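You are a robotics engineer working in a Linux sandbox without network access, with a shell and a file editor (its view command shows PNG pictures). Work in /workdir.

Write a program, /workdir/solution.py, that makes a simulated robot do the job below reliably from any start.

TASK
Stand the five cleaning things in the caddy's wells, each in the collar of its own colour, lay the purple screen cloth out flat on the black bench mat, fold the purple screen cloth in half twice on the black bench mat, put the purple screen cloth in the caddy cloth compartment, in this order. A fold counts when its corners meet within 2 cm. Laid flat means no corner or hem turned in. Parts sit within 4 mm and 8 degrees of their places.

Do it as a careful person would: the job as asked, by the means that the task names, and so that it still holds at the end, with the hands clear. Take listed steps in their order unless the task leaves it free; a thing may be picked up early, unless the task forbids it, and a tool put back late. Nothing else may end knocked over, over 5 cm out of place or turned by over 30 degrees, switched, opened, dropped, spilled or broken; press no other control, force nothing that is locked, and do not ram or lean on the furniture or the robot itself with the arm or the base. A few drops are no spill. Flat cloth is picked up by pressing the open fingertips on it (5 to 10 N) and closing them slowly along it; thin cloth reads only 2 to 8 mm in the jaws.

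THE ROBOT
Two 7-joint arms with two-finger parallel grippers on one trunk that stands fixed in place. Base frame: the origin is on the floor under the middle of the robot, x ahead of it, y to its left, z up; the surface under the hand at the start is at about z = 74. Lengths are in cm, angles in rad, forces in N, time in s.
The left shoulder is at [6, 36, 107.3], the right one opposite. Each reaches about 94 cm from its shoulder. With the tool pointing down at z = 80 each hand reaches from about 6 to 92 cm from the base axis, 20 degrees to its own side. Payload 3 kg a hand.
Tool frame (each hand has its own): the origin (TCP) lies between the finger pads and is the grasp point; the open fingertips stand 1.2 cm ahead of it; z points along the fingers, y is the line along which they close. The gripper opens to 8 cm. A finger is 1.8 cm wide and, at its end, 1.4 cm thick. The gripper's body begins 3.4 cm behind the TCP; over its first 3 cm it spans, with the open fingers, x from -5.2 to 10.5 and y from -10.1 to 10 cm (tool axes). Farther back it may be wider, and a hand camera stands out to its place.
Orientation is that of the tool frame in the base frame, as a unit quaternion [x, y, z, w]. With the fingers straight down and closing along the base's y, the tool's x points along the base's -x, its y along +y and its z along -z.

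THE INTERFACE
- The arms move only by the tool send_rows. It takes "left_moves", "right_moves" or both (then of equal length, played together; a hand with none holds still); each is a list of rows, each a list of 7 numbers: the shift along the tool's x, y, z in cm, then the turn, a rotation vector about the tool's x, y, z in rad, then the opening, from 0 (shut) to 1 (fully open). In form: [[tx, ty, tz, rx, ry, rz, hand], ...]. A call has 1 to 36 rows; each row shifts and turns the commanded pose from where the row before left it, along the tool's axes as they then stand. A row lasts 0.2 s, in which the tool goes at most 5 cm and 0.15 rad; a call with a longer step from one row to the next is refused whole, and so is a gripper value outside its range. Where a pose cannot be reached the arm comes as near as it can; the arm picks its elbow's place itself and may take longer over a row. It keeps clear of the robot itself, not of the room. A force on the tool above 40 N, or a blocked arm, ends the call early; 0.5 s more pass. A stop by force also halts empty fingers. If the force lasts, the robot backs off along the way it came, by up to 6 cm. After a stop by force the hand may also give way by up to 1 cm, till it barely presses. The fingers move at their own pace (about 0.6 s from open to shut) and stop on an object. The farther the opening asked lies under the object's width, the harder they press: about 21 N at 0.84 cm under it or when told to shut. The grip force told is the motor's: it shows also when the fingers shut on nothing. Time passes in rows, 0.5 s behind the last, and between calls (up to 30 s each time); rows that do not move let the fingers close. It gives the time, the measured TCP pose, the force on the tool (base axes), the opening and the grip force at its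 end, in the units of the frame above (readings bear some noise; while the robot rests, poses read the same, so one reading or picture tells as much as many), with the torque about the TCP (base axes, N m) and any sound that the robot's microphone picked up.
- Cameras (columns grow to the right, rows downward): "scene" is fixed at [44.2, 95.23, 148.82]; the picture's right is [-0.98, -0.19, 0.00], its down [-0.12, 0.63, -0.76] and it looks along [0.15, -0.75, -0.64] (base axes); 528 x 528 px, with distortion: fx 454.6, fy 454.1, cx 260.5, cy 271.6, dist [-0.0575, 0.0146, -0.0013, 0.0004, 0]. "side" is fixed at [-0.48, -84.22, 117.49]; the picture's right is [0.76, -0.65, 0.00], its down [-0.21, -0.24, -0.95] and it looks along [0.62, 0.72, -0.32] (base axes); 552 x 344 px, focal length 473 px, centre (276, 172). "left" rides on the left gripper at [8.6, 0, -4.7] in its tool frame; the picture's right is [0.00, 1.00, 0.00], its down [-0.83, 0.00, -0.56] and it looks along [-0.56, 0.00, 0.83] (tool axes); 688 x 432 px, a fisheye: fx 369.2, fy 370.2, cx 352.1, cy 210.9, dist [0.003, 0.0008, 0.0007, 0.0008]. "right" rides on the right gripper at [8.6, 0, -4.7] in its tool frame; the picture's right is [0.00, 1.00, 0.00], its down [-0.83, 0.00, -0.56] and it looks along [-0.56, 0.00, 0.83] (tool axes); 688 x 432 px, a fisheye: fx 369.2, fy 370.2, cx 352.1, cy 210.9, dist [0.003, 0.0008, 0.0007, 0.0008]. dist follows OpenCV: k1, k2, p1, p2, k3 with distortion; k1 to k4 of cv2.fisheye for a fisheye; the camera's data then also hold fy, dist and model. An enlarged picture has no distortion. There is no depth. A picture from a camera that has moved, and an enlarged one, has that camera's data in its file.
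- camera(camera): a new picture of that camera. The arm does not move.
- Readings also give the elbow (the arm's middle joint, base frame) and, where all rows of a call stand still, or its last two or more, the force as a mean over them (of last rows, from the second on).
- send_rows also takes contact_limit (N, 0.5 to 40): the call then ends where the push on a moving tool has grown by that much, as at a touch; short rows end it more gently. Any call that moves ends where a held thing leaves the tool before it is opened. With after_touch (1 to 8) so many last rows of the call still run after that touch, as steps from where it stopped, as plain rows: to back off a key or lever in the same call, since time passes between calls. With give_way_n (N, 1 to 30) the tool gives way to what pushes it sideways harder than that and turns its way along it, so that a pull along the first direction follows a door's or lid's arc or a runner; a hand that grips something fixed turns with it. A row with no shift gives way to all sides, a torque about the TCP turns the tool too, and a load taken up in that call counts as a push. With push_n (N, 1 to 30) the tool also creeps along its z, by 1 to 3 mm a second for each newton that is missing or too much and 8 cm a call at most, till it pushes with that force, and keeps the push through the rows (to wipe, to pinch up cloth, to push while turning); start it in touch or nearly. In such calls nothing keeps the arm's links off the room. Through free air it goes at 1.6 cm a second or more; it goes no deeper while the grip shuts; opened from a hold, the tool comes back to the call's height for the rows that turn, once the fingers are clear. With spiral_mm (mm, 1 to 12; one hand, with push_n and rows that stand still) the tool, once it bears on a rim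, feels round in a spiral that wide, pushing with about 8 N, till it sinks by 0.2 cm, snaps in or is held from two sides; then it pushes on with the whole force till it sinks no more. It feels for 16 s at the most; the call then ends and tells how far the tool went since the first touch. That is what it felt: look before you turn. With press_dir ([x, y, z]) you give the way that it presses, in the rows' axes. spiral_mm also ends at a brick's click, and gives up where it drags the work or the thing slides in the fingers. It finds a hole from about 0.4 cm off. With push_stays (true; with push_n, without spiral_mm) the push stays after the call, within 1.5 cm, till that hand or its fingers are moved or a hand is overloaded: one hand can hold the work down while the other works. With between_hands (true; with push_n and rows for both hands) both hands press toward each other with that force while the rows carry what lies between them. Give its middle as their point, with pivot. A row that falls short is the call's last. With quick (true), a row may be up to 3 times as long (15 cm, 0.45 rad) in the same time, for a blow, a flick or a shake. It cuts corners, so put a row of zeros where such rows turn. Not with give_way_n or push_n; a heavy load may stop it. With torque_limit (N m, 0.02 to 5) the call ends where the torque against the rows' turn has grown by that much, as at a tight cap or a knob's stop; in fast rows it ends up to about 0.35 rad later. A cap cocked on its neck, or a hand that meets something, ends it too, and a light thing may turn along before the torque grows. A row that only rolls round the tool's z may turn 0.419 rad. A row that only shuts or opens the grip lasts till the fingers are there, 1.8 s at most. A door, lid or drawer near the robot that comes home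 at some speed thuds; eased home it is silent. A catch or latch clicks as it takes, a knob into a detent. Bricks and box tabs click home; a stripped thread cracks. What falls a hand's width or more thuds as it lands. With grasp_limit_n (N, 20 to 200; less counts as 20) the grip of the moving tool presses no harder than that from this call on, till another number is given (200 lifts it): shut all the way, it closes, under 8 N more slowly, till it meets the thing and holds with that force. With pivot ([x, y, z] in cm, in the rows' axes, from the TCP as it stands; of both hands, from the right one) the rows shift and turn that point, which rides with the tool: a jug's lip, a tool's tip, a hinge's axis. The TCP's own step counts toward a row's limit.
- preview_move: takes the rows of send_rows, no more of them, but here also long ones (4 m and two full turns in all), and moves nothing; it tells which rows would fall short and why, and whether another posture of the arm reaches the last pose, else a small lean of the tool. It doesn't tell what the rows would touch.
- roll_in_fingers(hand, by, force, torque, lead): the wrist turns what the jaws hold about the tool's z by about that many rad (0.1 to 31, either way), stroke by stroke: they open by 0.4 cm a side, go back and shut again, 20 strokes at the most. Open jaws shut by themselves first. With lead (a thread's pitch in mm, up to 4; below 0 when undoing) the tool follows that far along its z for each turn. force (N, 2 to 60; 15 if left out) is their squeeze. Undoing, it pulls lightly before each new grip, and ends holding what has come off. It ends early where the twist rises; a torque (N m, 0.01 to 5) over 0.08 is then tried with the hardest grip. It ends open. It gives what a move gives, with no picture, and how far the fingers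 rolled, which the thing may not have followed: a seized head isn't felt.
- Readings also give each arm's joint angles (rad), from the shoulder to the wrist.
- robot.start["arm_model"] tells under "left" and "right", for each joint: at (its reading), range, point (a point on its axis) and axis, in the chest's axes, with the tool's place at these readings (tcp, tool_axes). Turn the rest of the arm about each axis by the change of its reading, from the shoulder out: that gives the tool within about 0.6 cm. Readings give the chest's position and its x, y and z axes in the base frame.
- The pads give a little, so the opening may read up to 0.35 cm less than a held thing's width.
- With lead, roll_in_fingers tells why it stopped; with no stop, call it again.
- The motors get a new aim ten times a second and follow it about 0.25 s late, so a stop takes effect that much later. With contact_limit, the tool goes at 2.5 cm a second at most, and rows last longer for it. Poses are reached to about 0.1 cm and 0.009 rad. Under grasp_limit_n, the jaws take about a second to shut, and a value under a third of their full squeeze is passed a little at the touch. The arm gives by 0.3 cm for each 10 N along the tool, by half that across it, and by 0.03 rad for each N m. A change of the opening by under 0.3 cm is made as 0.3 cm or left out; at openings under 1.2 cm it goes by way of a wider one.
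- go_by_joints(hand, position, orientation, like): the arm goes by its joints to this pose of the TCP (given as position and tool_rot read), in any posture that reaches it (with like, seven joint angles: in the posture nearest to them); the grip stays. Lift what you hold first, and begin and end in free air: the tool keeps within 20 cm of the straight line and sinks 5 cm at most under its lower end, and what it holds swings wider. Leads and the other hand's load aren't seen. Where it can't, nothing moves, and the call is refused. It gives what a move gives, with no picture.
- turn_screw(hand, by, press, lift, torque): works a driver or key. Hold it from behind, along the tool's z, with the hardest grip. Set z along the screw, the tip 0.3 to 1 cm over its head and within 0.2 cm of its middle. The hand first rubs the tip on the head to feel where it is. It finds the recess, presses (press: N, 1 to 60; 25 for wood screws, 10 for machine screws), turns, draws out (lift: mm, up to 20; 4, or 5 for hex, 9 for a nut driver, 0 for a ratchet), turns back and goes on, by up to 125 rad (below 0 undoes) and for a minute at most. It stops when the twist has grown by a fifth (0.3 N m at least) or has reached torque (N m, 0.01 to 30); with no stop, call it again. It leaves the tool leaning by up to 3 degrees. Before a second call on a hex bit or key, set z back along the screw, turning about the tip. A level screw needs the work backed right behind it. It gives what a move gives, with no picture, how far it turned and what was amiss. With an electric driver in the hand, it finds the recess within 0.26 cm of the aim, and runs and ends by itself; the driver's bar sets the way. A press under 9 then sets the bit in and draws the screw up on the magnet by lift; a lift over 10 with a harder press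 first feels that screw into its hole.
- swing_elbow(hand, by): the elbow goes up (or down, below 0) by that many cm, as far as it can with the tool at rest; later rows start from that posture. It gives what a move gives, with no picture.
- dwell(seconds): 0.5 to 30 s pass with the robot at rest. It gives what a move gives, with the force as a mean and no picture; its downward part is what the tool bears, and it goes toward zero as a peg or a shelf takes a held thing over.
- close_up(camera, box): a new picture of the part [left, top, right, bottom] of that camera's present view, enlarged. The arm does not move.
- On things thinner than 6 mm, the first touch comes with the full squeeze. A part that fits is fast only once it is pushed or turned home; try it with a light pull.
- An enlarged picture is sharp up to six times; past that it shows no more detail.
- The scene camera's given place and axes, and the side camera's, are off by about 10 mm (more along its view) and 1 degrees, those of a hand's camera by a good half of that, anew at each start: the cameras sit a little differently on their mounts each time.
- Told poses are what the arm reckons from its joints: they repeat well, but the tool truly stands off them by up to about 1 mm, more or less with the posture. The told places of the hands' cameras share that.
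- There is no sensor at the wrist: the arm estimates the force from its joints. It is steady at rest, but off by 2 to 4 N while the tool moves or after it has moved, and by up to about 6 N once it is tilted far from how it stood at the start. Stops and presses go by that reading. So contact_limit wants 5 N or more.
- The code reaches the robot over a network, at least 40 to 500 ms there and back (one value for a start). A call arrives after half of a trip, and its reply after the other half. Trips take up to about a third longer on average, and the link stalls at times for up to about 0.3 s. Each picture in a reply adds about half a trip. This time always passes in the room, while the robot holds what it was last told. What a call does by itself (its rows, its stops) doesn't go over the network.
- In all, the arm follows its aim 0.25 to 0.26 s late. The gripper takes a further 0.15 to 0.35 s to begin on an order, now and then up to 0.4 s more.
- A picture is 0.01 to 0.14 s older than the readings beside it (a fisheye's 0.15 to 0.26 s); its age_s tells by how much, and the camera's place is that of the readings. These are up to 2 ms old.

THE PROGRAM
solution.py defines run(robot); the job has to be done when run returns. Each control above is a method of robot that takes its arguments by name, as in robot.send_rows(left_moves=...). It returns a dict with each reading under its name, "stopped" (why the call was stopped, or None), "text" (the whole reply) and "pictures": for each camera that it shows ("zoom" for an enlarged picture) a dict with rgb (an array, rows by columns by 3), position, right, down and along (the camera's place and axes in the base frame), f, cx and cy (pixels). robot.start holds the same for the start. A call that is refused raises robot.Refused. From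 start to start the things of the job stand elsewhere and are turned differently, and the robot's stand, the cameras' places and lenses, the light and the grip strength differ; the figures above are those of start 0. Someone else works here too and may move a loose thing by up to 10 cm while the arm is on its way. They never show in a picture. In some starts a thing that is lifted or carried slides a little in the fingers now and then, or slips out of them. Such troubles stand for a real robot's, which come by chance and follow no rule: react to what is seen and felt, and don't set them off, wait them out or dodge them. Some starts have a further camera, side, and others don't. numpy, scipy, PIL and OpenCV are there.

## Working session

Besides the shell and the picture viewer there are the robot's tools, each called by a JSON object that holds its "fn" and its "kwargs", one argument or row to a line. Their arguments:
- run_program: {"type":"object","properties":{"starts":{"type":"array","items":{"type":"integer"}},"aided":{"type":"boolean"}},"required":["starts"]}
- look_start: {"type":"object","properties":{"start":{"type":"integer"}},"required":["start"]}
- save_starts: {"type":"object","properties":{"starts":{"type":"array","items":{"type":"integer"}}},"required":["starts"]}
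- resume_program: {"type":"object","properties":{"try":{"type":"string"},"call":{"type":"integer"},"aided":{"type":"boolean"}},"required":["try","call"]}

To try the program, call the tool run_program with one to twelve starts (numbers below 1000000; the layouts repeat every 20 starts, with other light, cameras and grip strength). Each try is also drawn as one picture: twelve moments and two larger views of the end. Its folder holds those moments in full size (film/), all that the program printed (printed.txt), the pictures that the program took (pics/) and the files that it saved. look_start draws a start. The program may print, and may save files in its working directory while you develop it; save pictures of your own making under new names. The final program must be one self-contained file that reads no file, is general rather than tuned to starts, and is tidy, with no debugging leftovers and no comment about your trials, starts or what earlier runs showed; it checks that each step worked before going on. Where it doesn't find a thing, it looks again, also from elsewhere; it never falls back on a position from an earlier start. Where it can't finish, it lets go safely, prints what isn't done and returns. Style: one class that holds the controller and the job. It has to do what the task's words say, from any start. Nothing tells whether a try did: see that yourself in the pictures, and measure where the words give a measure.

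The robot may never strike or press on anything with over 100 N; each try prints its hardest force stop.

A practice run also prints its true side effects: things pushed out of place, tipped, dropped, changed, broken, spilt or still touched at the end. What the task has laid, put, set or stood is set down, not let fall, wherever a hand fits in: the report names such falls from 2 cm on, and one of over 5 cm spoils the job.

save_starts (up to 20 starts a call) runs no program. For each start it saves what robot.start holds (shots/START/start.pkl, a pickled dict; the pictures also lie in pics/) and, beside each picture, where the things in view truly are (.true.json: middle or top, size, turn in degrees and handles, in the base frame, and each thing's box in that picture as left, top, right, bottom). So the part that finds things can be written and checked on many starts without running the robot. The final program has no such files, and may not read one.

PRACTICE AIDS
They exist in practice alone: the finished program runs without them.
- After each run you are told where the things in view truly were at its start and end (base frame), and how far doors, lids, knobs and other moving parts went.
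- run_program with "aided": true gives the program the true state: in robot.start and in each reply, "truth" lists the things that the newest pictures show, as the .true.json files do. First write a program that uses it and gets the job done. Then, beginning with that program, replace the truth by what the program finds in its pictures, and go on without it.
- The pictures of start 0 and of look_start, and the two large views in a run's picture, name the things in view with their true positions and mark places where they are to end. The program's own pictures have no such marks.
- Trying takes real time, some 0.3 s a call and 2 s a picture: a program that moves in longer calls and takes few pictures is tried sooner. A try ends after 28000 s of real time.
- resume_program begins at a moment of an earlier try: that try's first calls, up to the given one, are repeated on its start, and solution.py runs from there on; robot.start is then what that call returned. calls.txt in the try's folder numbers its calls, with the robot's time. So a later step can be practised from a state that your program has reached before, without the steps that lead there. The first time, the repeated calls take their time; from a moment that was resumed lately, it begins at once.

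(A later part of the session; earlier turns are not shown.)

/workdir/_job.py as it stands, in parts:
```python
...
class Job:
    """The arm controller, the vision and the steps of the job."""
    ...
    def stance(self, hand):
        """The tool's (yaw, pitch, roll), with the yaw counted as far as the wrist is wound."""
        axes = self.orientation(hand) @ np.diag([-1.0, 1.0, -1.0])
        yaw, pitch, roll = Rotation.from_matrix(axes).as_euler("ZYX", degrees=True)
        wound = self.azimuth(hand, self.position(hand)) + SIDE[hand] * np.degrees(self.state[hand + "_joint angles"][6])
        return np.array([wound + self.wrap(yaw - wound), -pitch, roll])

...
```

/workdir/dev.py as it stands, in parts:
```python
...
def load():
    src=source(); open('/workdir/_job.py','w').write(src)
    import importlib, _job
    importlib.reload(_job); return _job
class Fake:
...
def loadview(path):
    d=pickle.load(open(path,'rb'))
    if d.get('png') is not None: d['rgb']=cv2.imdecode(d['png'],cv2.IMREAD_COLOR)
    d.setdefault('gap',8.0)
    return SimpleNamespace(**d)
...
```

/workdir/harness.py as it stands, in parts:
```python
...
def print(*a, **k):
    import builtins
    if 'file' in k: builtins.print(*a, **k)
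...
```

```bash
cd /workdir; cat src/50_stock.py; cat seq.py tv2.py lg.sh
```

```text
    # ------------------------------------------------------------------ keeping clear

    def surface(self, thing, foot, axis):
        """Points on the surface of a thing."""
        levels, radii = np.array(thing.shape).T
        heights = np.linspace(0, levels[-1], 9)
        across = self.unit(np.cross(axis, [0.6, 0.8, 0.1]))
        ring = self.heading(np.arange(0, 360, 45)).T @ [across, np.cross(axis, across)]
        return (foot + heights[:, None, None] * axis + np.interp(heights, levels, radii)[:, None, None] * ring).reshape(-1, 3)

    def fixtures(self):
        """Points on the wall, on the caddy's rim and on the leaflet that leans behind it."""
        y, z = (a.ravel() for a in np.meshgrid(np.arange(-60.0, 70.0, 2.0), np.arange(0.0, 28.0, 2.0)))
        wall = np.column_stack([self.on_mat(np.full_like(y, WALL), y), BENCH + z])
        near = np.abs(y) < 36
        leaflet = np.column_stack([self.placed(self.caddy, WELL_ROW + 4.9 + 0.5 * z[near], y[near]), BENCH + z[near]])
        span = np.linspace(-0.5, 0.5, 26)
        rim = [self.placed(self.caddy, *(CADDY * np.column_stack(np.broadcast_arrays(x, y))).T)
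               for x, y in ((span, -0.5), (span, 0.5), (-0.5, span), (0.5, span), (0.28, span))]
        return np.vstack([wall, leaflet, self.at_height(np.vstack(rim), COLLAR_TOP)])

    def neighbours(self, name):
        return {other: self.surface(THINGS[other], seen.foot, seen.axis) for other, seen in self.seen.items() if other != name}

    def clearance(self, position, stance, gap, points):
        """Distance from the points, and from the bench, to a hand whose fingers stand gap apart."""
        axes = self.tool(*stance)
        local = (points - position) @ axes
        boxes = (([-5.2, -10.1, -25.0], [10.5, 10.1, -3.4]), ([-0.9, -gap / 2 - 1.5, -3.4], [0.9, gap / 2 + 1.5, TIP]))
        beyond = [np.maximum(low - local, local - high) for low, high in np.array(boxes)]
        distance = min(np.min(np.linalg.norm(np.maximum(b, 0), axis=1) + np.minimum(b.max(1), 0), initial=50) for b in beyond)
        return min(distance, position[2] - self.hang(stance) - BENCH)

    def hang(self, stance):
        """How far the gripper's body reaches below the TCP."""
        corners = np.array([[x, y, -3.4] for x in (-5.2, 10.5) for y in (-10.1, 10.1)])
        return -(corners @ self.tool(*stance)[2]).min()

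    def grasps(self, hand, name, foot):
        """Stances for holding a thing that stands at foot, best first, each with what is in its way or None."""
        thing, position = THINGS[name], foot + THINGS[name].grip * UP
        others, fixed = self.neighbours(name), self.fixtures()
        options = []
        for pitch in (8, 20, 32, 44):
            for yaw in range(-90, 91, 15):
                if not self.reaches(hand, position, (yaw, pitch), 1.0):
                    continue
                room = {key: self.clearance(position, (yaw, pitch), thing.width + 2.4, points)
                        for key, points in (*others.items(), ("fixtures", fixed))}
                tightest = min(room, key=room.get)
                if room["fixtures"] > 0.5:
                    cloth = self.clearance(position, (yaw, pitch), thing.width + 2.4, self.heap)
                    merit = min(room[tightest], 1.2) + 0.15 * min(cloth, 1.0) - pitch / 25 - abs(yaw) / 400
                    options.append((merit + 5 * (room[tightest] > 0.4), (yaw, pitch), None if room[tightest] > 0.4 else tightest))
        return [option[1:] for option in sorted(options, key=lambda option: -option[0])]

    def free_spot(self, name):
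        """The place on the mat, within reach of both hands, that is farthest from everything else."""
        taken = np.vstack([self.fixtures(), self.heap, *self.neighbours(name).values()])[:, :2]
        spots = np.array([self.on_mat(x, y) for x in np.arange(-17.0, 6.0, 2.0) for y in np.arange(-22.0, 22.0, 2.0)])
        spots = spots[(np.abs(spots[:, 1]) < 15) & (spots[:, 0] > 44) & (spots[:, 0] < 68)]
        room = np.linalg.norm(spots[:, None] - taken, axis=2).min(1)
        return self.at_height(spots[np.argmax(np.minimum(room, 13) + 0.05 * spots[:, 1] - 0.02 * spots[:, 0])], BENCH)

    # ------------------------------------------------------------------ finding, taking and setting down

    def scan(self, hand):
        """Take a picture and note the things that it shows well."""
        view = self.look(hand)
        for name in THINGS:
            found = None if name in self.stocked else self.find_thing(view, name, self.last_place.get(name))
            if found and (name not in self.seen or found.score > 0.75):
                self.seen[name] = found
        return view

    def note_heap(self, view):
        """Keep a rough dome over the crumpled cloth, to stay clear of it."""
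        low, cell = self.on_mat(-30, -62), 1.0
        mask, seen = self.from_above(view, self.coloured(view, PURPLE), low, low + [60, 124], cell, BENCH + 3)
        depth = ndimage.distance_transform_edt(ndimage.binary_fill_holes(mask * seen)) * cell
        if np.count_nonzero(depth) > 60:
            self.heap = np.column_stack([low + np.argwhere(depth) * cell, BENCH + np.minimum(2.5 + 1.5 * depth[depth > 0], 9.5)])

    def outlooks(self, near):
        """Poses from which the hands' cameras see the whole bench, those nearest to a point first."""
        poses = [(hand, np.array([*self.on_mat(x, SIDE[hand] * y), 98.0]), (SIDE[hand] * yaw, 0)) for hand in HANDS
                 for x, y, yaw in ((-16, 30, 75), (-22, 42, 0), (-6, 44, 0), (2, 24, 50), (-14, 50, -60),
                                   (-20, 10, 0), (-4, 14, 0), (-10, 12, -60))]
        poses = [pose for pose in poses if self.reaches(*pose)]
        return sorted(poses, key=lambda pose: np.linalg.norm(pose[1][:2] + 9 * self.heading(pose[2][0]) - near[:2]))

    def look_out(self, hand, position, stance):
        self.use(hand)
        self.travel(hand, position, stance, 1.0)
        self.note_heap(self.scan(hand))

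    def search(self, name, near):
        """Look over the bench until a thing is found."""
        for outlook in self.outlooks(near):
            if name not in self.seen:
                self.look_out(*outlook)
        self.check(name in self.seen, f"the {name} was not found")

    def pick(self, hand, name, stance):
        """Grip a standing thing near its top. Returns its foot and axis in the tool's axes, or None."""
        thing, expected = THINGS[name], self.seen.pop(name).foot
        opening = (thing.width + 2.4) / 8
        level = 87.0 + max(self.hang(stance), TIP)
        back = (level - BENCH - thing.grip) * np.tan(np.radians(stance[1])) * self.heading(stance[0])
        self.use(hand)
        self.travel(hand, self.at_height(expected[:2] - back, level), stance, opening)
        self.scan(hand)
        found = self.seen.get(name)
        if not found or not found.standing or np.linalg.norm(found.foot - expected) > 1.5:
            return None
        position = found.foot + thing.grip * UP
        top = self.at_height(position, found.foot[2] + thing.shape[-1][0] + TIP + 1.0)
        stopped = (self.move(step=2.0, **{hand: [(self.at_height(position, level), stance), (top,)]})
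                   or self.go(hand, position, stance, step=0.5, rest=1, options={"contact_limit": 8}))
        found = self.find_thing(self.look(hand), name, found.foot)
        if not stopped and found and found.standing and np.linalg.norm(found.foot + thing.grip * UP - position) < 0.9:
            self.settle(hand, found.foot + thing.grip * UP, stance)
            self.move(**{hand: [(None, None, (thing.width + 0.8) / 8), (None, None, 0.0)]}, rest=4)
            if abs(self.width(hand) - thing.width) < max(0.5, 0.3 * thing.width):
                axes = self.orientation(hand)
                return SimpleNamespace(name=name, foot=(found.foot - self.position(hand)) @ axes, axis=UP @ axes)
        self.let_go(hand, opening)
        return None

    def let_go(self, hand, opening):
        """Open the fingers a little and lift the hand straight off."""
        self.move(**{hand: [(None, None, opening)]}, rest=3)
        self.go(hand, self.at_height(self.position(hand), 87.0 + max(self.hang(self.stance(hand)), TIP)), step=1.5)

    def holding(self, hand, held):
        return self.opening[hand] == 0 and self.width(hand) > 0.4 * THINGS[held.name].width

    def check_grip(self, hand, held, view):
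        """Measure anew how a thing sits in the fingers; returns whether it was seen there."""
        axes, position = self.orientation(hand), self.position(hand)

        def pose_of(values):
            turn = Rotation.from_rotvec([values[3], values[4], 0.0])
            return position + axes @ (turn.apply(held.foot) + values[:3]), axes @ turn.apply(held.axis)

        values, agree = self.fit_pose([view], THINGS[held.name], pose_of, np.zeros(5), np.array([0.3, 0.5, 0.1, 5.0, 1.0]),
                                      (0.8, 0.5, 0.3, 0.2))
        foot, axis = pose_of(values)
        held.foot, held.axis = (foot - position) @ axes, axis @ axes
        return agree > 0.4

    def hand_for(self, held, foot, stance):
        """Where the TCP has to be for the held thing's foot to be at this point."""
        return foot - self.tool(*stance) @ held.foot

    def carry(self, hand, held, route, stance):
        """Carry a thing along a route, no higher than is needed; returns whether it is still held."""
        thing, start, first = THINGS[held.name], self.position(hand), self.stance(hand)
        foot = self.foot_of(hand, held)
        points = np.vstack([self.fixtures(), self.heap, *self.neighbours(held.name).values()])
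        corners = np.array([foot, *route])[:, :2]
        way = np.vstack([np.linspace(a, b, 16) for a, b in zip(corners, corners[1:])])
        close = np.linalg.norm(points[:, None, :2] - way, axis=2).min(1) < max(r for _, r in thing.shape) + 1.5
        level = max(route[-1][2], np.max(points[close, 2], initial=BENCH) + 1.2)
        stances = [*np.linspace(first, [*stance, 0.0][:3], 16), *[stance] * (len(way) - 16)]
        while level < 86 and min(self.clearance(self.hand_for(held, self.at_height(spot, level), s), s, thing.width, points)
                                 for spot, s in zip(way[1:], stances[1:])) < 0.8:
            level += 1.0
        path = [(self.hand_for(held, self.at_height(spot, level), stance), stance) for spot in route]
        stopped = (self.go(hand, start + (level - foot[2]) * UP, step=1.0)
                   or self.move(step=2.5, turn=6.0, rest=1, **{hand: [*path, (self.hand_for(held, route[-1], stance),)]}))
        return not stopped and self.holding(hand, held)

    def lower(self, hand, held, level, step):
        """Lower the held thing's foot to a level or until it touches; returns the height that it reached."""
        for limit in (6, 8):
            height = self.foot_of(hand, held)[2]
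            if height > level + 0.75 and not self.go(hand, self.position(hand) - (height - level) * UP, step=step,
                                                     options={"contact_limit": limit}):
                break
        return self.foot_of(hand, held)[2]

    def foot_of(self, hand, held):
        return self.position(hand) + self.orientation(hand) @ held.foot

    def set_down(self, hand, held):
        """Stand the held thing on a free part of the mat."""
        thing, spot, pitch = THINGS[held.name], self.free_spot(held.name), self.stance(hand)[1]
        stance = next((s for s, _ in self.grasps(hand, held.name, spot) if abs(s[1] - pitch) < 5), (0, pitch))
        if self.carry(hand, held, [spot + 1.5 * UP], stance):
            self.check_grip(hand, held, self.look(hand))
            self.lower(hand, held, BENCH - 0.4, 0.2)
        self.seen[held.name] = SimpleNamespace(foot=self.at_height(self.foot_of(hand, held), BENCH), axis=UP, standing=True)
        self.let_go(hand, (thing.width + 1.6) / 8)

    # ------------------------------------------------------------------ stocking the caddy

    def insert(self, held):
        """Stand the thing that the left hand holds in its well; returns whether it went in."""
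        thing, stance = THINGS[held.name], (self.caddy[2], self.stance("left")[1])
        hover = COLLAR_TOP + 0.9
        route = [self.at_height(self.placed(self.caddy, WELL_ROW - back, thing.well), hover) for back in (7.0, 0.0)]
        if not self.carry("left", held, route, stance):
            return False
        for nudge in ((0, 0), (0.2, 0), (-0.2, 0), (0, 0.2), (0, -0.2)):
            view = self.look("left")
            if not self.fit_caddy(view) or not self.check_grip("left", held, view):
                return False
            goal = self.at_height(self.well(thing) + nudge, COLLAR_TOP + 0.4)
            self.settle("left", self.hand_for(held, goal, stance), stance)
            if (self.lower("left", held, COLLAR_TOP - 0.8, 0.1) < COLLAR_TOP - 0.55
                    and self.lower("left", held, WELL_FLOOR - 0.3, 0.2) < WELL_FLOOR + 0.8):
                self.let_go("left", (self.width("left") + 0.7) / 8)
                return self.seated(self.look("left"), thing)
            self.go("left", self.hand_for(held, self.at_height(goal, hover), stance), step=0.5, rest=1)
        return False

    def locate_caddy(self):
        """Find the caddy beside the mat and note which things stand in their wells."""
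        self.use("left")
        for x, y, z in ((3, 42.5, 92), (0, 36, 94), (-4, 48, 94), (-8, 42.5, 96)):
            self.travel("left", np.array([*self.on_mat(x, y), z]), (0, 5), 1.0)
            view = self.look("left")
            if self.find_caddy(view):
                break
        else:
            raise Unfinished("the caddy was not found")
        for name in list(self.stocked):
            self.seen[name].foot = self.at_height(self.well(THINGS[name]), WELL_FLOOR)
            if not self.seated(view, THINGS[name]):
                self.stocked.remove(name)
                del self.seen[name]

    def advance(self, name, shift=False):
        """Do the next thing that brings a thing nearer to its well, or (shift) only out of the way."""
        self.search(name, self.last_place.get(name, self.mat))
        found = self.seen[name]
        self.last_place[name] = found.foot
        if not found.standing:
            raise Unfinished("lying")
        hand = "left" if found.foot[1] > -18 else "right"
        options = self.grasps(hand, name, found.foot)
        if not options:
            raise Unfinished(f"the {name} is out of reach")
        stance, blocker = options[0]
        if blocker and not shift:
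            return self.advance(blocker, True)
        held = self.pick(hand, name, stance)
        if not held:
            return
        direct = hand == "left" and not shift and stance[1] < 25
        if direct and self.insert(held):
            self.stocked.append(name)
            self.seen[name] = SimpleNamespace(foot=self.at_height(self.well(THINGS[name]), WELL_FLOOR), axis=UP, standing=True)
            return
        if self.holding(hand, held):
            self.set_down(hand, held)
        else:
            self.last_place[name] = self.foot_of(hand, held)
            self.let_go(hand, 0.5)
        if direct:
            self.locate_caddy()

    def stock_caddy(self):
        self.locate_caddy()
        for side in SIDE.values():
            self.look_out(*self.outlooks(self.on_mat(-20, 42 * side))[0])
        for name in THINGS:
            self.search(name, self.mat)
        for _ in range(30):
            missing = [name for name in THINGS if name not in self.stocked]
            if not missing:
                return
            self.advance(missing[0])
        raise Unfinished("not all things could be stood in their wells")
import sys,re,dev
n=int(sys.argv[1])
for d in dev.runs(n):
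    out=[]
    L=open(d+'/log.txt').read().split('\n')
    k=next((i for i,l in enumerate(L) if 'STOCK_CADDY' in l),-1)
    for l in L[k+1:]:
        m=re.match(r'\[(\d+) t(\d+)\]\s+(.*)',l)
        if not m: continue
        c,t,x=m.groups()
        if x.startswith('trailing'):
            g=re.search(r'\] (\d+) ([\d.]+) dist ([\d.]+) err (\S+)',x); out.append(f"{float(g[3]):.0f}/{g[4]}")
        elif x.startswith('BOX'):
            g=re.search(r'open (\S+)',x); dd=re.search(r' d \[(.*?)\]',x); 
            out.append(f"\n  {c}:B{x[4]}({g and g[1]})" + (f"d{dd[1].split(', ')[-1] if x[4]=='4' else dd[1].split(', ')[1]}" if dd and x[4] in '24' else ''))
        elif x.startswith('stretch'): out.append('s'+x.split()[1][:4])
        elif x.startswith('TROUBLE'): out.append('!'+'_'.join(x.split()[-3:]))
        elif x.startswith('pinch F'): out.append('pf')
        elif x.startswith('STOP'): out.append('STOP40' if '40 N' in x else 'LOST' if 'left the tool' in x else 'BLOCK')
        elif x.endswith('done'): out.append(x.split()[0].lower())
        elif x.startswith(('DONE','END')): out.append(x+t)
    print(d.split('_')[-1],' '.join(out[:int(sys.argv[2]) if len(sys.argv)>2 else 999]).replace('\n  ','| '))
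# top-down maps of views just before log lines that match a regex: tv2.py RUN regex [starts] [max] [px] [half]
from dev import *
from tools import sheet
import re
J=load(); n=int(sys.argv[1]); rx=sys.argv[2]; A=sys.argv[3:]+['-']*4
mx=int(A[1]) if A[1]!='-' else 20; k=float(A[2]) if A[2]!='-' else 5; half=float(A[3]) if A[3]!='-' else 25
ims=[];lab=[]
for d in runs(n):
    st=d.split('start')[-1]
    if A[0]!='-' and st not in A[0].split(','): continue
    fs={int(re.match(r'v(\d+)',os.path.basename(f)).group(1)):f for f in glob.glob(d+'/v[0-9]*.pkl')}
    for l in open(d+'/log.txt'):
        if not re.search(rx,l) or len(ims)>=mx: continue
        c0=int(l[1:].split()[0]); f=fs[max(c for c in fs if c<=c0)]
        v=loadview(f); j=J.Job(Fake(0)); j.mount,j.mat,j.balance=v.mount,v.mat,v.balance
        sh=j.cloth_shape([v])
        if not sh: continue
        c=(sh.points.min(0)+sh.points.max(0))/2
        im,seen=j.from_above(v,v.rgb,c-half,c+half,1/k,74.1); im=np.ascontiguousarray(im[::-1,::-1])
        m,_=j.from_above(v,j.coloured(v,J.PURPLE),c-half,c+half,1/k,74.1)
        m=np.percentile(im[...,2][m[::-1,::-1]>0],90); im=np.clip(im*(215/max(m,1)),0,255).astype(np.uint8)
        P=lambda p: tuple(int(round(a)) for a in ((c+half-np.array(p[:2]))*k-1)[::-1])
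        for t in v.state.get('truth',[]):
            if 'purple' in t['name']:
                for p in t['own_corners']: cv2.circle(im,P(p),4,(0,255,0) if p[2]<75 else (255,255,0),1)
        mm=re.search(r'trailing \[([-\d.]+), ([-\d.]+)\]',l)
        if mm: cv2.drawMarker(im,P([float(mm.group(1)),float(mm.group(2))]),(255,0,0),0,8,1)
        ims.append(im); lab.append(f'{st} {c0}')
sheet(ims,max(1,min(len(ims),int(1500/(2*half*k)))),'v/a.png',1.0,lab)
#!/bin/bash
# condensed logs of a run
for d in runs/$1_*; do echo "== $d"; grep -vE "${2:-PICK.*ok|INSERT.*True|^$}" $d/log.txt | cut -c1-200 | tail -n ${3:-25}; done
```

```bash
cd /workdir; mkdir -p src_ctx7; cp src/* src_ctx7/; grep -h -B3 -A3 "meet the other" runs/048_start{1,4,5,13}/log.txt | cut -c1-260 | head -60; echo; grep -n -B4 -A2 "STOP" runs/048_start9/log.txt | cut -c1-220 | head -30; ls runs/048_start9 | head -30; ls runs | grep 048
```

```text
[62 t133]   stretch 38.14 0.21 0.2
[63 t136]   shake 2 [3, 6, 12, 21] [3, 7, 13, 20]
[68 t147]   trailing [63.3, -3.6] 90 3.5 dist 22.4 err 0.1
[69 t148] NOTE ['left hand out of reach, approached as far as the arm can: row 3 (row 3: the arm would meet the other arm; short by 3.7 cm and 0.087 rad)']
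[71 t150] NOTE ['left hand out of reach, approached as far as the arm can: row 1 (row 1: the arm would meet the other arm; short by 1.8 cm and 0.052 rad)']
[72 t151] NOTE ['left hand out of reach, approached as far as the arm can: row 1 (row 1: the arm would meet the other arm; short by 3.7 cm and 0.105 rad)']
[72 t151] TROUBLE a hand did not reach the cloth
[80 t164] BOX 0 at [73.7, -2.6] size [21.3, 40.2] fill 0.57 gaps [3.5, 3.8, 0.6, 1.7] | open 0.45 top 77.1 d [4.0, 25.0, 25.2, 27.6, 28.4, 39.0] z 74.1
[89 t183]   shake 1 [3, 23, 26, 36] [3, 23, 26, 37]
--
[116 t280]   stretch 36.11 0.21 0.15
[117 t283]   shake 2 [1, 6, 17, 17] [1, 6, 17, 17]
[122 t294]   trailing [57.8, -5.3] 94 1.3 dist 20.9 err 0.3
[123 t296] NOTE ['left hand out of reach, approached as far as the arm can: row 3 (row 3: the arm would meet the other arm; short by 2.2 cm and 0.105 rad)']
[125 t298] NOTE ['left hand out of reach, approached as far as the arm can: row 1 (row 1: the arm would meet the other arm; short by 2.0 cm and 0.052 rad)']
[126 t299] NOTE ['left hand out of reach, approached as far as the arm can: row 1 (row 1: the arm would meet the other arm; short by 4.0 cm and 0.087 rad)']
[126 t299] TROUBLE a hand did not reach the cloth
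[134 t313] BOX 0 at [68.1, -1.0] size [21.3, 40.2] fill 0.58 gaps [3.0, 2.8, 1.2, 0.6] | open 0.48 top 77.1 d [9.3, 21.1, 23.4, 27.2, 29.9, 34.4] z 74.6
[143 t339]   shake 1 [3, 27, 27, 39] [3, 26, 28, 39]
--
[115 t266]   stretch 35.26 0.2 0.2
[116 t269]   shake 2 [2, 6, 16, 20] [2, 6, 16, 20]
[121 t280]   trailing [49.0, -6.4] 91 1.0 dist 24.7 err 0.3
[122 t282] NOTE ['left hand out of reach, approached as far as the arm can: row 3 (row 3: the arm would meet the other arm; short by 1.1 cm and 0.052 rad)']
[124 t283] NOTE ['left hand out of reach, approached as far as the arm can: row 1 (row 1: the arm would meet the other arm; short by 1.9 cm and 0.052 rad)']
[125 t284] NOTE ['left hand out of reach, approached as far as the arm can: row 1 (row 1: the arm would meet the other arm; short by 3.9 cm and 0.105 rad)']
[125 t284] TROUBLE a hand did not reach the cloth
[133 t297] BOX 0 at [68.6, -4.6] size [32.5, 26.9] fill 0.56 gaps [0.7, 0.8, 0.8, 18.2] | open 0.48 top 77.6 d [4.8, 22.5, 23.8, 24.9, 29.3, 36.9] z 75.9
[143 t324]   shake 1 [3, 27, 27, 39] [3, 27, 27, 39]
--
[158 t378]   stretch 33.57 0.21 0.21
[159 t381]   shake 2 [3, 9, 15, 19] [3, 9, 15, 19]
[164 t392]   trailing [53.5, -4.6] 96 1.2 dist 25.6 err 0.2
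[165 t394] NOTE ['left hand out of reach, approached as far as the arm can: row 1 (row 1: the arm would meet the other arm; short by 2.0 cm and 0.105 rad)']
[167 t395] NOTE ['left hand out of reach, approached as far as the arm can: row 1 (row 1: the arm would meet the other arm; short by 1.8 cm and 0.052 rad)']
[168 t396] NOTE ['left hand out of reach, approached as far as the arm can: row 1 (row 1: the arm would meet the other arm; short by 3.8 cm and 0.105 rad)']
[168 t396] TROUBLE a hand did not reach the cloth
[176 t410] BOX 0 at [71.0, -2.2] size [33.0, 27.0] fill 0.63 gaps [0.8, 0.1, 3.8, 2.8] | open 0.55 top 77.2 d [9.6, 15.9, 24.2, 26.7, 26.8, 40.2] z 74.7
[182 t422] STOP stopped in row 9 (right hand): the held thing left the tool; the commanded pose is now the measured one

7-[43 t82]   trailing [41.0, -11.0] 96 1.2 dist 36.6 err 0.3
8-[50 t99] HOLD_ACROSS done
9-[53 t114]   stretch 39.84 0.21 0.18
10-[54 t116]   shake 2 [3, 5, 15, 20] [3, 5, 15, 20]
11:[55 t122] STOP stopped in row 23 (left hand): the force on the tool passed its limit at 40 N (the readings are from after the stop); the commande
12-[55 t122] TROUBLE the cloth was lost on the way
13-[61 t132] BOX 0 at [70.7, -2.8] size [28.7, 32.6] fill 0.58 gaps [1.1, 0.3, 18.4, 1.6] | open 0.52 top 77.8 d [9.7, 19.7, 26.7, 27.3, 29.3, 39.3] z 74.2
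--
15-[73 t162]   trailing [55.8, -8.5] 67 2.5 dist 39.5 err 0.0
16-[80 t175] HOLD_ACROSS done
17-[82 t186]   stretch 36.63 0.21 0.21
18-[83 t189]   shake 2 [3, 6, 14, 21] [3, 6, 14, 21]
19:[84 t194] STOP stopped in row 22 (left hand): the force on the tool passed its limit at 40 N (the readings are from after the stop); the commande
20-[84 t194] TROUBLE the cloth was lost on the way
21-[90 t205] BOX 0 at [61.0, -3.4] size [21.9, 42.9] fill 0.56 gaps [4.3, 3.6, 1.2, 0.6] | open 0.51 top 77.0 d [5.6, 23.7, 26.0, 26.5, 29.1, 42.4] z 74.8
--
35-[184 t417]   trailing [55.1, -9.5] 90 3.5 dist 38.1 err 0.3
36-[191 t430] HOLD_ACROSS done
37-[194 t442]   stretch 33.76 0.3 0.24
38-[195 t444]   shake 2 [0, 2, 15, 16] [0, 2, 15, 16]
39:[196 t449] STOP stopped in row 22 (left hand): the force on the tool passed its limit at 40 N (the readings are from after the stop); the commande
40-[196 t449] TROUBLE the cloth was lost on the way
41-[203 t461] BOX 0 at [63.7, -1.9] size [17.4, 42.2] fill 0.47 gaps [3.9, 4.3, 0.1, 1.3] | open 0.36 top 77.5 d [1.1, 21.4, 21.4, 26.7, 27.5, 41.7] z 74.7
--
43-[217 t492]   trailing [49.8, -8.5] 97 1.0 dist 38.6 err 0.2
44-[224 t507] HOLD_ACROSS done
45-[226 t518]   stretch 37.76 0.21 0.21
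46-[227 t521]   shake 2 [2, 5, 15, 20] [2, 5, 15, 20]
47:[228 t526] STOP stopped in row 22 (left hand): the force on the tool passed its limit at 40 N (the readings are from after the stop); the commande
48-[228 t526] TROUBLE the cloth was lost on the way
calls.txt
film
film.png
log.txt
pics
printed.txt
solution.py
v002_left.pkl
v003_right.pkl
v005_left.pkl
v006_right.pkl
v008_left.pkl
v009_right.pkl
v011_left.pkl
v012_right.pkl
v014_left.pkl
v015_right.pkl
v018_left.pkl
v021_right.pkl
v031_right.pkl
v033_right.pkl
v043_left.pkl
v045_left.pkl
v061_right.pkl
v063_right.pkl
v073_left.pkl
v075_left.pkl
v090_right.pkl
v092_right.pkl
v102_left.pkl
048_start0
048_start1
048_start10
048_start12
048_start13
048_start2
048_start3
048_start4
048_start5
048_start6
048_start8
048_start9
```

```bash
cd /workdir; sed -n '/FOLD_ONCE/,$p' runs/048_start6/log.txt | cut -c1-220 | head -30; echo; sed -n '/FOLD_AGAIN/,$p' runs/048_start8/log.txt | cut -c1-220 | head -40
```

```text
[138 t337] FOLD_ONCE done
[141 t346] BOX 2 at [51.1, 0.1] size [16.6, 32.4] fill 0.95 gaps [0.4, 0.4, 0.3, 0.2] | open 0.5 top 74.6 d [0.2, 0.5, 31.1, 31.1, 31.6, 31.6] z 74.2
[141 t346]   LAY4 strip (0.2 0.5 0.1) (-0.2 31.6 0.0) (0.0 31.6 0.1) max 31.6
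[158 t393]   LAY4 hung (-0.3 0.8 1.0) (-0.4 0.6 0.1) (-1.8 1.0 0.9) max 2.2
[160 t402]   LAY4 held (1.0 0.2 0.0) (0.2 -0.1 0.1) (0.5 0.3 0.2) max 1.0
[160 t402]    widths 0.22 0.37
[165 t411] FOLD_AGAIN done
[168 t419] BOX 4 at [51.7, 0.4] size [16.6, 16.4] fill 0.96 gaps [0.2, 0.4, 1.7, 0.5] | open 0.26 top 75.9 d [0.1, 0.5, 0.5, 0.6, 0.9, 1.0] z 74.3
[168 t419]   LAY4 box (1.0 0.2 0.0) (0.1 -0.1 0.0) (0.4 0.3 0.2) max 1.0
[173 t429] BOX 4 at [51.7, 0.4] size [16.6, 16.4] fill 0.96 gaps [0.3, 0.3, 1.7, 0.5] | open 0.26 top 75.9 d [0.1, 0.5, 0.5, 0.6, 0.9, 1.0] z 74.3
[173 t429]   LAY4 box (1.0 0.2 0.0) (0.1 -0.1 0.0) (0.4 0.3 0.2) max 1.0
[182 t448] pinch FAILED ['left'] [4.0]
[182 t448] TROUBLE the packet could not be gripped
[186 t456] BOX 4 at [51.8, 0.3] size [16.8, 16.2] fill 0.96 gaps [0.3, 0.5, 1.7, 0.8] | open 0.27 top 75.9 d [0.1, 0.3, 0.8, 0.8, 0.9, 1.0] z 74.3
[186 t456]   LAY4 box (1.0 0.2 0.0) (0.1 -0.1 0.0) (0.8 0.1 0.2) max 1.0
[192 t468] BOX 4 at [51.9, 0.5] size [17.0, 16.4] fill 0.94 gaps [0.2, 0.3, 1.6, 0.7] | open 0.27 top 75.9 d [0.1, 0.3, 0.8, 0.8, 0.9, 1.0] z 74.3
[192 t468]   LAY4 box (1.0 0.2 0.0) (0.1 -0.1 0.0) (0.8 0.1 0.2) max 1.0
[200 t485] pinch FAILED ['left'] [3.96]
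[200 t485] TROUBLE the packet could not be gripped
[204 t494] BOX 4 at [51.8, 0.3] size [17.0, 16.2] fill 0.95 gaps [0.2, 0.4, 1.4, 0.7] | open 0.27 top 76.0 d [0.2, 0.4, 1.0, 1.0, 1.2, 1.3] z 74.3
[204 t494]   LAY4 box (1.0 0.2 0.0) (0.1 -0.1 0.1) (1.3 0.0 0.2) max 1.3
[210 t505] BOX 4 at [51.9, 0.5] size [17.0, 16.3] fill 0.94 gaps [0.3, 0.4, 1.4, 0.8] | open 0.27 top 76.0 d [0.2, 0.4, 1.0, 1.0, 1.2, 1.3] z 74.3
[210 t505]   LAY4 box (1.0 0.2 0.0) (0.1 -0.1 0.1) (1.3 0.0 0.2) max 1.3
[218 t523] pinch FAILED ['left'] [4.0]
[218 t523] TROUBLE the packet could not be gripped
[222 t531] BOX 4 at [51.9, 0.4] size [17.0, 16.4] fill 0.94 gaps [0.2, 0.4, 1.3, 0.6] | open 0.27 top 76.0 d [0.2, 0.6, 1.0, 1.0, 1.4, 1.5] z 74.4
[222 t531]   LAY4 box (1.0 0.2 0.0) (0.1 -0.1 0.1) (1.5 0.0 0.3) max 1.5
[228 t542] BOX 4 at [52.0, 0.4] size [17.0, 16.3] fill 0.95 gaps [0.3, 0.4, 1.5, 0.7] | open 0.27 top 76.0 d [0.2, 0.6, 1.0, 1.0, 1.4, 1.5] z 74.4
[228 t542]   LAY4 box (1.0 0.2 0.0) (0.1 -0.1 0.1) (1.5 0.0 0.3) max 1.5
[236 t560] pinch FAILED ['left'] [4.0]

[146 t348] FOLD_AGAIN done
[149 t356] BOX 4 at [51.3, 0.6] size [16.4, 16.4] fill 0.96 gaps [0.2, 0.5, 1.5, 0.5] | open 0.26 top 75.6 d [0.2, 0.7, 0.8, 1.4, 1.6, 1.9] z 75.5
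[149 t356]   LAY4 box (0.4 -0.2 -0.5) (0.0 0.2 0.1) (0.7 1.1 0.9) max 1.9
[154 t366] BOX 4 at [51.3, 0.7] size [16.4, 16.4] fill 0.96 gaps [0.2, 0.5, 1.4, 0.4] | open 0.26 top 75.6 d [0.2, 0.7, 0.8, 1.4, 1.6, 1.9] z 75.5
[154 t366]   LAY4 box (0.4 -0.2 -0.5) (0.0 0.2 0.1) (0.7 1.1 0.9) max 1.9
[163 t383] pinch FAILED ['left'] [4.01]
[163 t383] TROUBLE the packet could not be gripped
[167 t390] BOX 4 at [51.4, 0.6] size [16.6, 16.4] fill 0.95 gaps [0.2, 0.5, 1.3, 0.5] | open 0.26 top 75.7 d [0.2, 0.7, 0.8, 1.3, 1.5, 1.8] z 75.4
[167 t390]   LAY4 box (0.4 -0.2 -0.5) (0.0 0.2 0.1) (0.8 1.0 0.8) max 1.8
[173 t400] BOX 4 at [51.4, 0.6] size [16.6, 16.4] fill 0.96 gaps [0.2, 0.5, 1.3, 0.5] | open 0.26 top 75.7 d [0.2, 0.7, 0.8, 1.3, 1.5, 1.8] z 75.4
[173 t400]   LAY4 box (0.4 -0.2 -0.5) (0.0 0.2 0.1) (0.8 1.0 0.8) max 1.8
[181 t417] pinch FAILED ['left'] [4.01]
[181 t417] TROUBLE the packet could not be gripped
[185 t424] BOX 4 at [51.5, 0.6] size [16.8, 16.4] fill 0.94 gaps [0.3, 0.5, 1.3, 0.5] | open 0.26 top 75.7 d [0.2, 0.7, 0.8, 1.6, 1.7, 1.9] z 75.4
[185 t424]   LAY4 box (0.4 -0.2 -0.5) (0.0 0.2 0.1) (1.2 0.9 0.8) max 1.9
[191 t434] BOX 4 at [51.4, 0.6] size [16.7, 16.4] fill 0.95 gaps [0.1, 0.6, 1.3, 0.6] | open 0.26 top 75.7 d [0.2, 0.7, 0.8, 1.6, 1.7, 1.9] z 75.4
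[191 t434]   LAY4 box (0.4 -0.2 -0.5) (0.0 0.2 0.1) (1.2 0.9 0.8) max 1.9
[201 t461] STOW done
[206 t469] BOX 4 at [51.5, 0.5] size [16.8, 16.5] fill 0.93 gaps [0.3, 0.5, 1.4, 0.6] | open 0.26 top 75.7 d [0.2, 0.7, 0.8, 1.6, 1.7, 1.9] z 75.4
[206 t469]   LAY4 box (0.4 -0.2 -0.5) (0.0 0.2 0.1) (1.2 0.9 0.8) max 1.9
[212 t479] BOX 4 at [51.5, 0.6] size [16.8, 16.4] fill 0.94 gaps [0.3, 0.4, 1.2, 0.6] | open 0.26 top 75.7 d [0.2, 0.7, 0.8, 1.6, 1.7, 1.9] z 75.4
[212 t479]   LAY4 box (0.4 -0.2 -0.5) (0.0 0.2 0.1) (1.2 0.9 0.8) max 1.9
[220 t495] pinch FAILED ['left'] [4.01]
[220 t495] TROUBLE the packet could not be gripped
[224 t502] BOX 4 at [51.4, 0.6] size [16.6, 16.5] fill 0.95 gaps [0.3, 0.4, 1.3, 0.6] | open 0.26 top 75.7 d [0.2, 0.7, 0.8, 1.8, 1.9, 2.0] z 75.5
[224 t502]   LAY4 box (0.4 -0.2 -0.5) (0.0 0.2 0.1) (1.4 0.9 0.9) max 2.0
[230 t513] BOX 4 at [51.4, 0.6] size [16.6, 16.4] fill 0.96 gaps [0.2, 0.5, 1.2, 0.6] | open 0.26 top 75.7 d [0.2, 0.7, 0.8, 1.8, 1.9, 2.0] z 75.5
[230 t513]   LAY4 box (0.4 -0.2 -0.5) (0.0 0.2 0.1) (1.4 0.9 0.9) max 2.0
[238 t529] pinch FAILED ['left'] [4.01]
[238 t529] TROUBLE the packet could not be gripped
[243 t538] BOX 4 at [51.4, 0.5] size [16.7, 16.2] fill 0.96 gaps [0.2, 0.5, 1.2, 0.6] | open 0.27 top 75.7 d [0.1, 0.8, 0.9, 2.0, 2.0, 2.1] z 75.5
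[243 t538]   LAY4 box (0.5 -0.3 -0.5) (0.0 0.1 0.1) (1.7 0.7 0.9) max 2.1
[248 t547] BOX 4 at [51.5, 0.6] size [16.8, 16.4] fill 0.95 gaps [0.2, 0.5, 1.1, 0.5] | open 0.27 top 75.7 d [0.1, 0.8, 0.9, 2.0, 2.0, 2.1] z 75.5
[248 t547]   LAY4 box (0.5 -0.3 -0.5) (0.0 0.1 0.1) (1.7 0.7 0.9) max 2.1
[256 t564] pinch FAILED ['left'] [4.01]
[256 t564] TROUBLE the packet could not be gripped
[260 t571] BOX 4 at [51.6, 0.5] size [16.6, 16.2] fill 0.96 gaps [0.3, 0.5, 1.2, 0.6] | open 0.27 top 75.8 d [0.2, 0.7, 0.8, 1.9, 2.0, 2.1] z 75.5
[260 t571]   LAY4 box (0.4 -0.2 -0.5) (0.0 0.2 0.1) (1.7 0.7 0.9) max 2.1
[265 t580] BOX 4 at [51.6, 0.6] size [16.6, 16.4] fill 0.95 gaps [0.2, 0.5, 1.2, 0.6] | open 0.27 top 75.8 d [0.2, 0.7, 0.8, 1.9, 2.0, 2.1] z 75.5
[265 t580]   LAY4 box (0.4 -0.2 -0.5) (0.0 0.2 0.1) (1.7 0.7 0.9) max 2.1
```

```bash
cd /workdir; sed -n 50,58p runs/048_start9/calls.txt | cut -c1-300; python3 - <<'E'
from dev import *
J=load()
for f in ['runs/048_start9/v045_left.pkl','runs/048_start9/v061_right.pkl','runs/048_start1/v068_left.pkl','runs/048_start1/v070_left.pkl']:
    v=loadview(f); print(f, v.mat, {k:v.state[k] for k in ('left_position','right_position','left_elbow','right_elbow','left_joint angles','right_joint angles')})
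    j=J.Job(Fake(0)); j.state.update(v.state); print(j.stance('left'), j.stance('right'))
    print([(t['name'],t.get('centre')) for t in v.state['truth']])
E
ls runs/048_start6 | tr '\n' ' '
```

```text
50 99.2 s send_rows
51 102.9 s send_rows
52 110.7 s send_rows
53 113.7 s send_rows
54 116.4 s send_rows
55 121.6 s send_rows
56 123.8 s send_rows
57 125.5 s send_rows
58 126.3 s send_rows
runs/048_start9/v045_left.pkl [56.49614384 -9.06303258 -0.10781765] {'left_position': [40.98, -11.02, 88.96], 'right_position': [47.9, -46.95, 77.4], 'left_elbow': [19.5, 22.5, 133.8], 'right_elbow': [24.31, -40.18, 134.1], 'left_joint angles': [0.675, 0.375, 0.26, 2.084, -0.152, 0.7, 0.305], 'right_joint angles': [-0.208, 0.356, -0.035, 2.583, 0.056, 0.206, -1.082]}
[-4.18364661e+01  2.52149346e-02  2.55015538e-01] [44.92243257 -0.06212715  0.14970145]
[('blue screen spray', [36.8, -44.6, 79.5]), ('red screen brush', [36.2, 27.3, 78.5]), ('green polish jar', [36.5, 42.0, 76.9]), ('yellow swab tube', [37.6, -55.0, 78.0]), ('orange dust blower', [70.1, -44.0, 79.2]), ('purple screen cloth', [46.9, -29.7, 75.5]), ('black bench mat', None), ('caddy cloth compartment', None), ('green signal board', [48.2, -84.0, 76.3]), ('white support pin', [36.9, -30.9, 45.4]), ('white support pin', [36.9, -26.3, 45.4]), ('white support pin', [36.9, -21.7, 45.4]), ('white support pin', [36.9, -12.5, 45.4]), ('white support pin', [36.9, -17.1, 45.4]), ('slim speaker', [63.2, -88.5, 75.2])]
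runs/048_start9/v061_right.pkl [56.49614384 -9.06303258 -0.10781765] {'left_position': [42.0, 39.89, 104.1], 'right_position': [55.53, -3.05, 112.22], 'left_elbow': [-3.49, 36.9, 138.5], 'right_elbow': [20.39, -28.6, 135.7], 'left_joint angles': [0.003, -0.55, -0.106, 2.688, -0.073, 1.0, -0.049], 'right_joint angles': [0.379, 0.265, 0.187, 1.56, 0.093, 1.541, 0.552]}
[-0.11493437  0.1142466   0.34388823] [  0.03111435 -15.06044498   0.23537716]
[('blue screen spray', [36.8, -44.6, 79.5]), ('red screen brush', [36.2, 27.3, 78.5]), ('green polish jar', [36.5, 42.0, 76.9]), ('yellow swab tube', [37.6, -55.0, 78.0]), ('orange dust blower', [70.1, -44.0, 79.2]), ('purple screen cloth', [66.3, -3.1, 74.6]), ('black bench mat', None), ('caddy cloth compartment', None), ('grey replacement remote', [43.7, 55.5, 74.9]), ('screen care caddy', [55.2, 33.5, 75.5]), ('red tape gun', [51.1, 66.0, 76.9]), ('caddy leaflet', [80.3, 38.2, 87.3])]
runs/048_start1/v068_left.pkl [71.39145809 -3.9740494   0.19504804] {'left_position': [62.72, -0.2, 106.4], 'right_position': [77.93, -20.54, 77.97], 'left_elbow': [27.7, 25.4, 129.3], 'right_elbow': [36.4, -30.88, 118.19], 'left_joint angles': [0.379, 0.581, 0.215, 1.236, 0.019, 1.559, 0.576], 'right_joint angles': [0.14, 0.976, 0.098, 1.332, -0.106, 0.84, -0.522]}
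[  0.38383566 -14.94593407   0.28161307] [45.13401816 -0.          0.        ]
[('blue screen spray', [52.9, -37.1, 79.5]), ('red screen brush', [52.3, 38.4, 78.5]), ('green polish jar', [54.9, 53.0, 76.9]), ('yellow swab tube', [50.2, -42.6, 78.0]), ('orange dust blower', [78.0, -52.9, 79.2]), ('purple screen cloth', [76.3, -2.4, 74.7]), ('black bench mat', None), ('caddy cloth compartment', None), ('short light strip', [68.9, -23.4, 45.6]), ('green job board', [75.7, -4.0, 44.0]), ('backlight pan', [68.5, -4.0, 45.3])]
runs/048_start1/v070_left.pkl [71.39145809 -3.9740494   0.19504804] {'left_position': [62.97, -1.8, 99.31], 'right_position': [77.93, -20.55, 77.97], 'left_elbow': [27.19, 24.99, 129.5], 'right_elbow': [36.4, -30.88, 118.19], 'left_joint angles': [0.407, 0.571, 0.213, 1.447, -0.058, 1.253, 0.511], 'right_joint angles': [0.14, 0.976, 0.098, 1.332, -0.106, 0.84, -0.522]}
[-5.97303065 -7.58563449  0.063871  ] [45.13401816 -0.          0.        ]
[('blue screen spray', [52.9, -37.1, 79.5]), ('red screen brush', [52.3, 38.4, 78.5]), ('green polish jar', [54.9, 53.0, 76.9]), ('yellow swab tube', [50.2, -42.6, 78.0]), ('orange dust blower', [78.0, -52.9, 79.2]), ('purple screen cloth', [76.3, -2.4, 74.7]), ('black bench mat', None), ('caddy cloth compartment', None), ('short light strip', [68.9, -23.4, 45.6]), ('green job board', [75.7, -4.0, 44.0]), ('backlight pan', [68.5, -4.0, 45.3])]
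calls.txt film film.png log.txt pics printed.txt solution.py v002_left.pkl v003_right.pkl v005_left.pkl v006_right.pkl v008_left.pkl v009_right.pkl v011_left.pkl v012_right.pkl v014_left.pkl v015_right.pkl v018_left.pkl v021_right.pkl v031_right.pkl v033_right.pkl v043_left.pkl v045_left.pkl v059_left.pkl v061_left.pkl v075_right.pkl v087_right.pkl v089_right.pkl v096_left.pkl v112_right.pkl v123_right.pkl v141_right.pkl v168_right.pkl v171_left.pkl v173_left.pkl v186_right.pkl v189_left.pkl v192_left.pkl v204_right.pkl v207_left.pkl v210_left.pkl v222_right.pkl v225_left.pkl v228_left.pkl v240_right.pkl v243_left.pkl v246_left.pkl v258_right.pkl v261_left.pkl v264_left.pkl v276_right.pkl v279_left.pkl v282_left.pkl v295_right.pkl v298_left.pkl v300_left.pkl v312_right.pkl 
```

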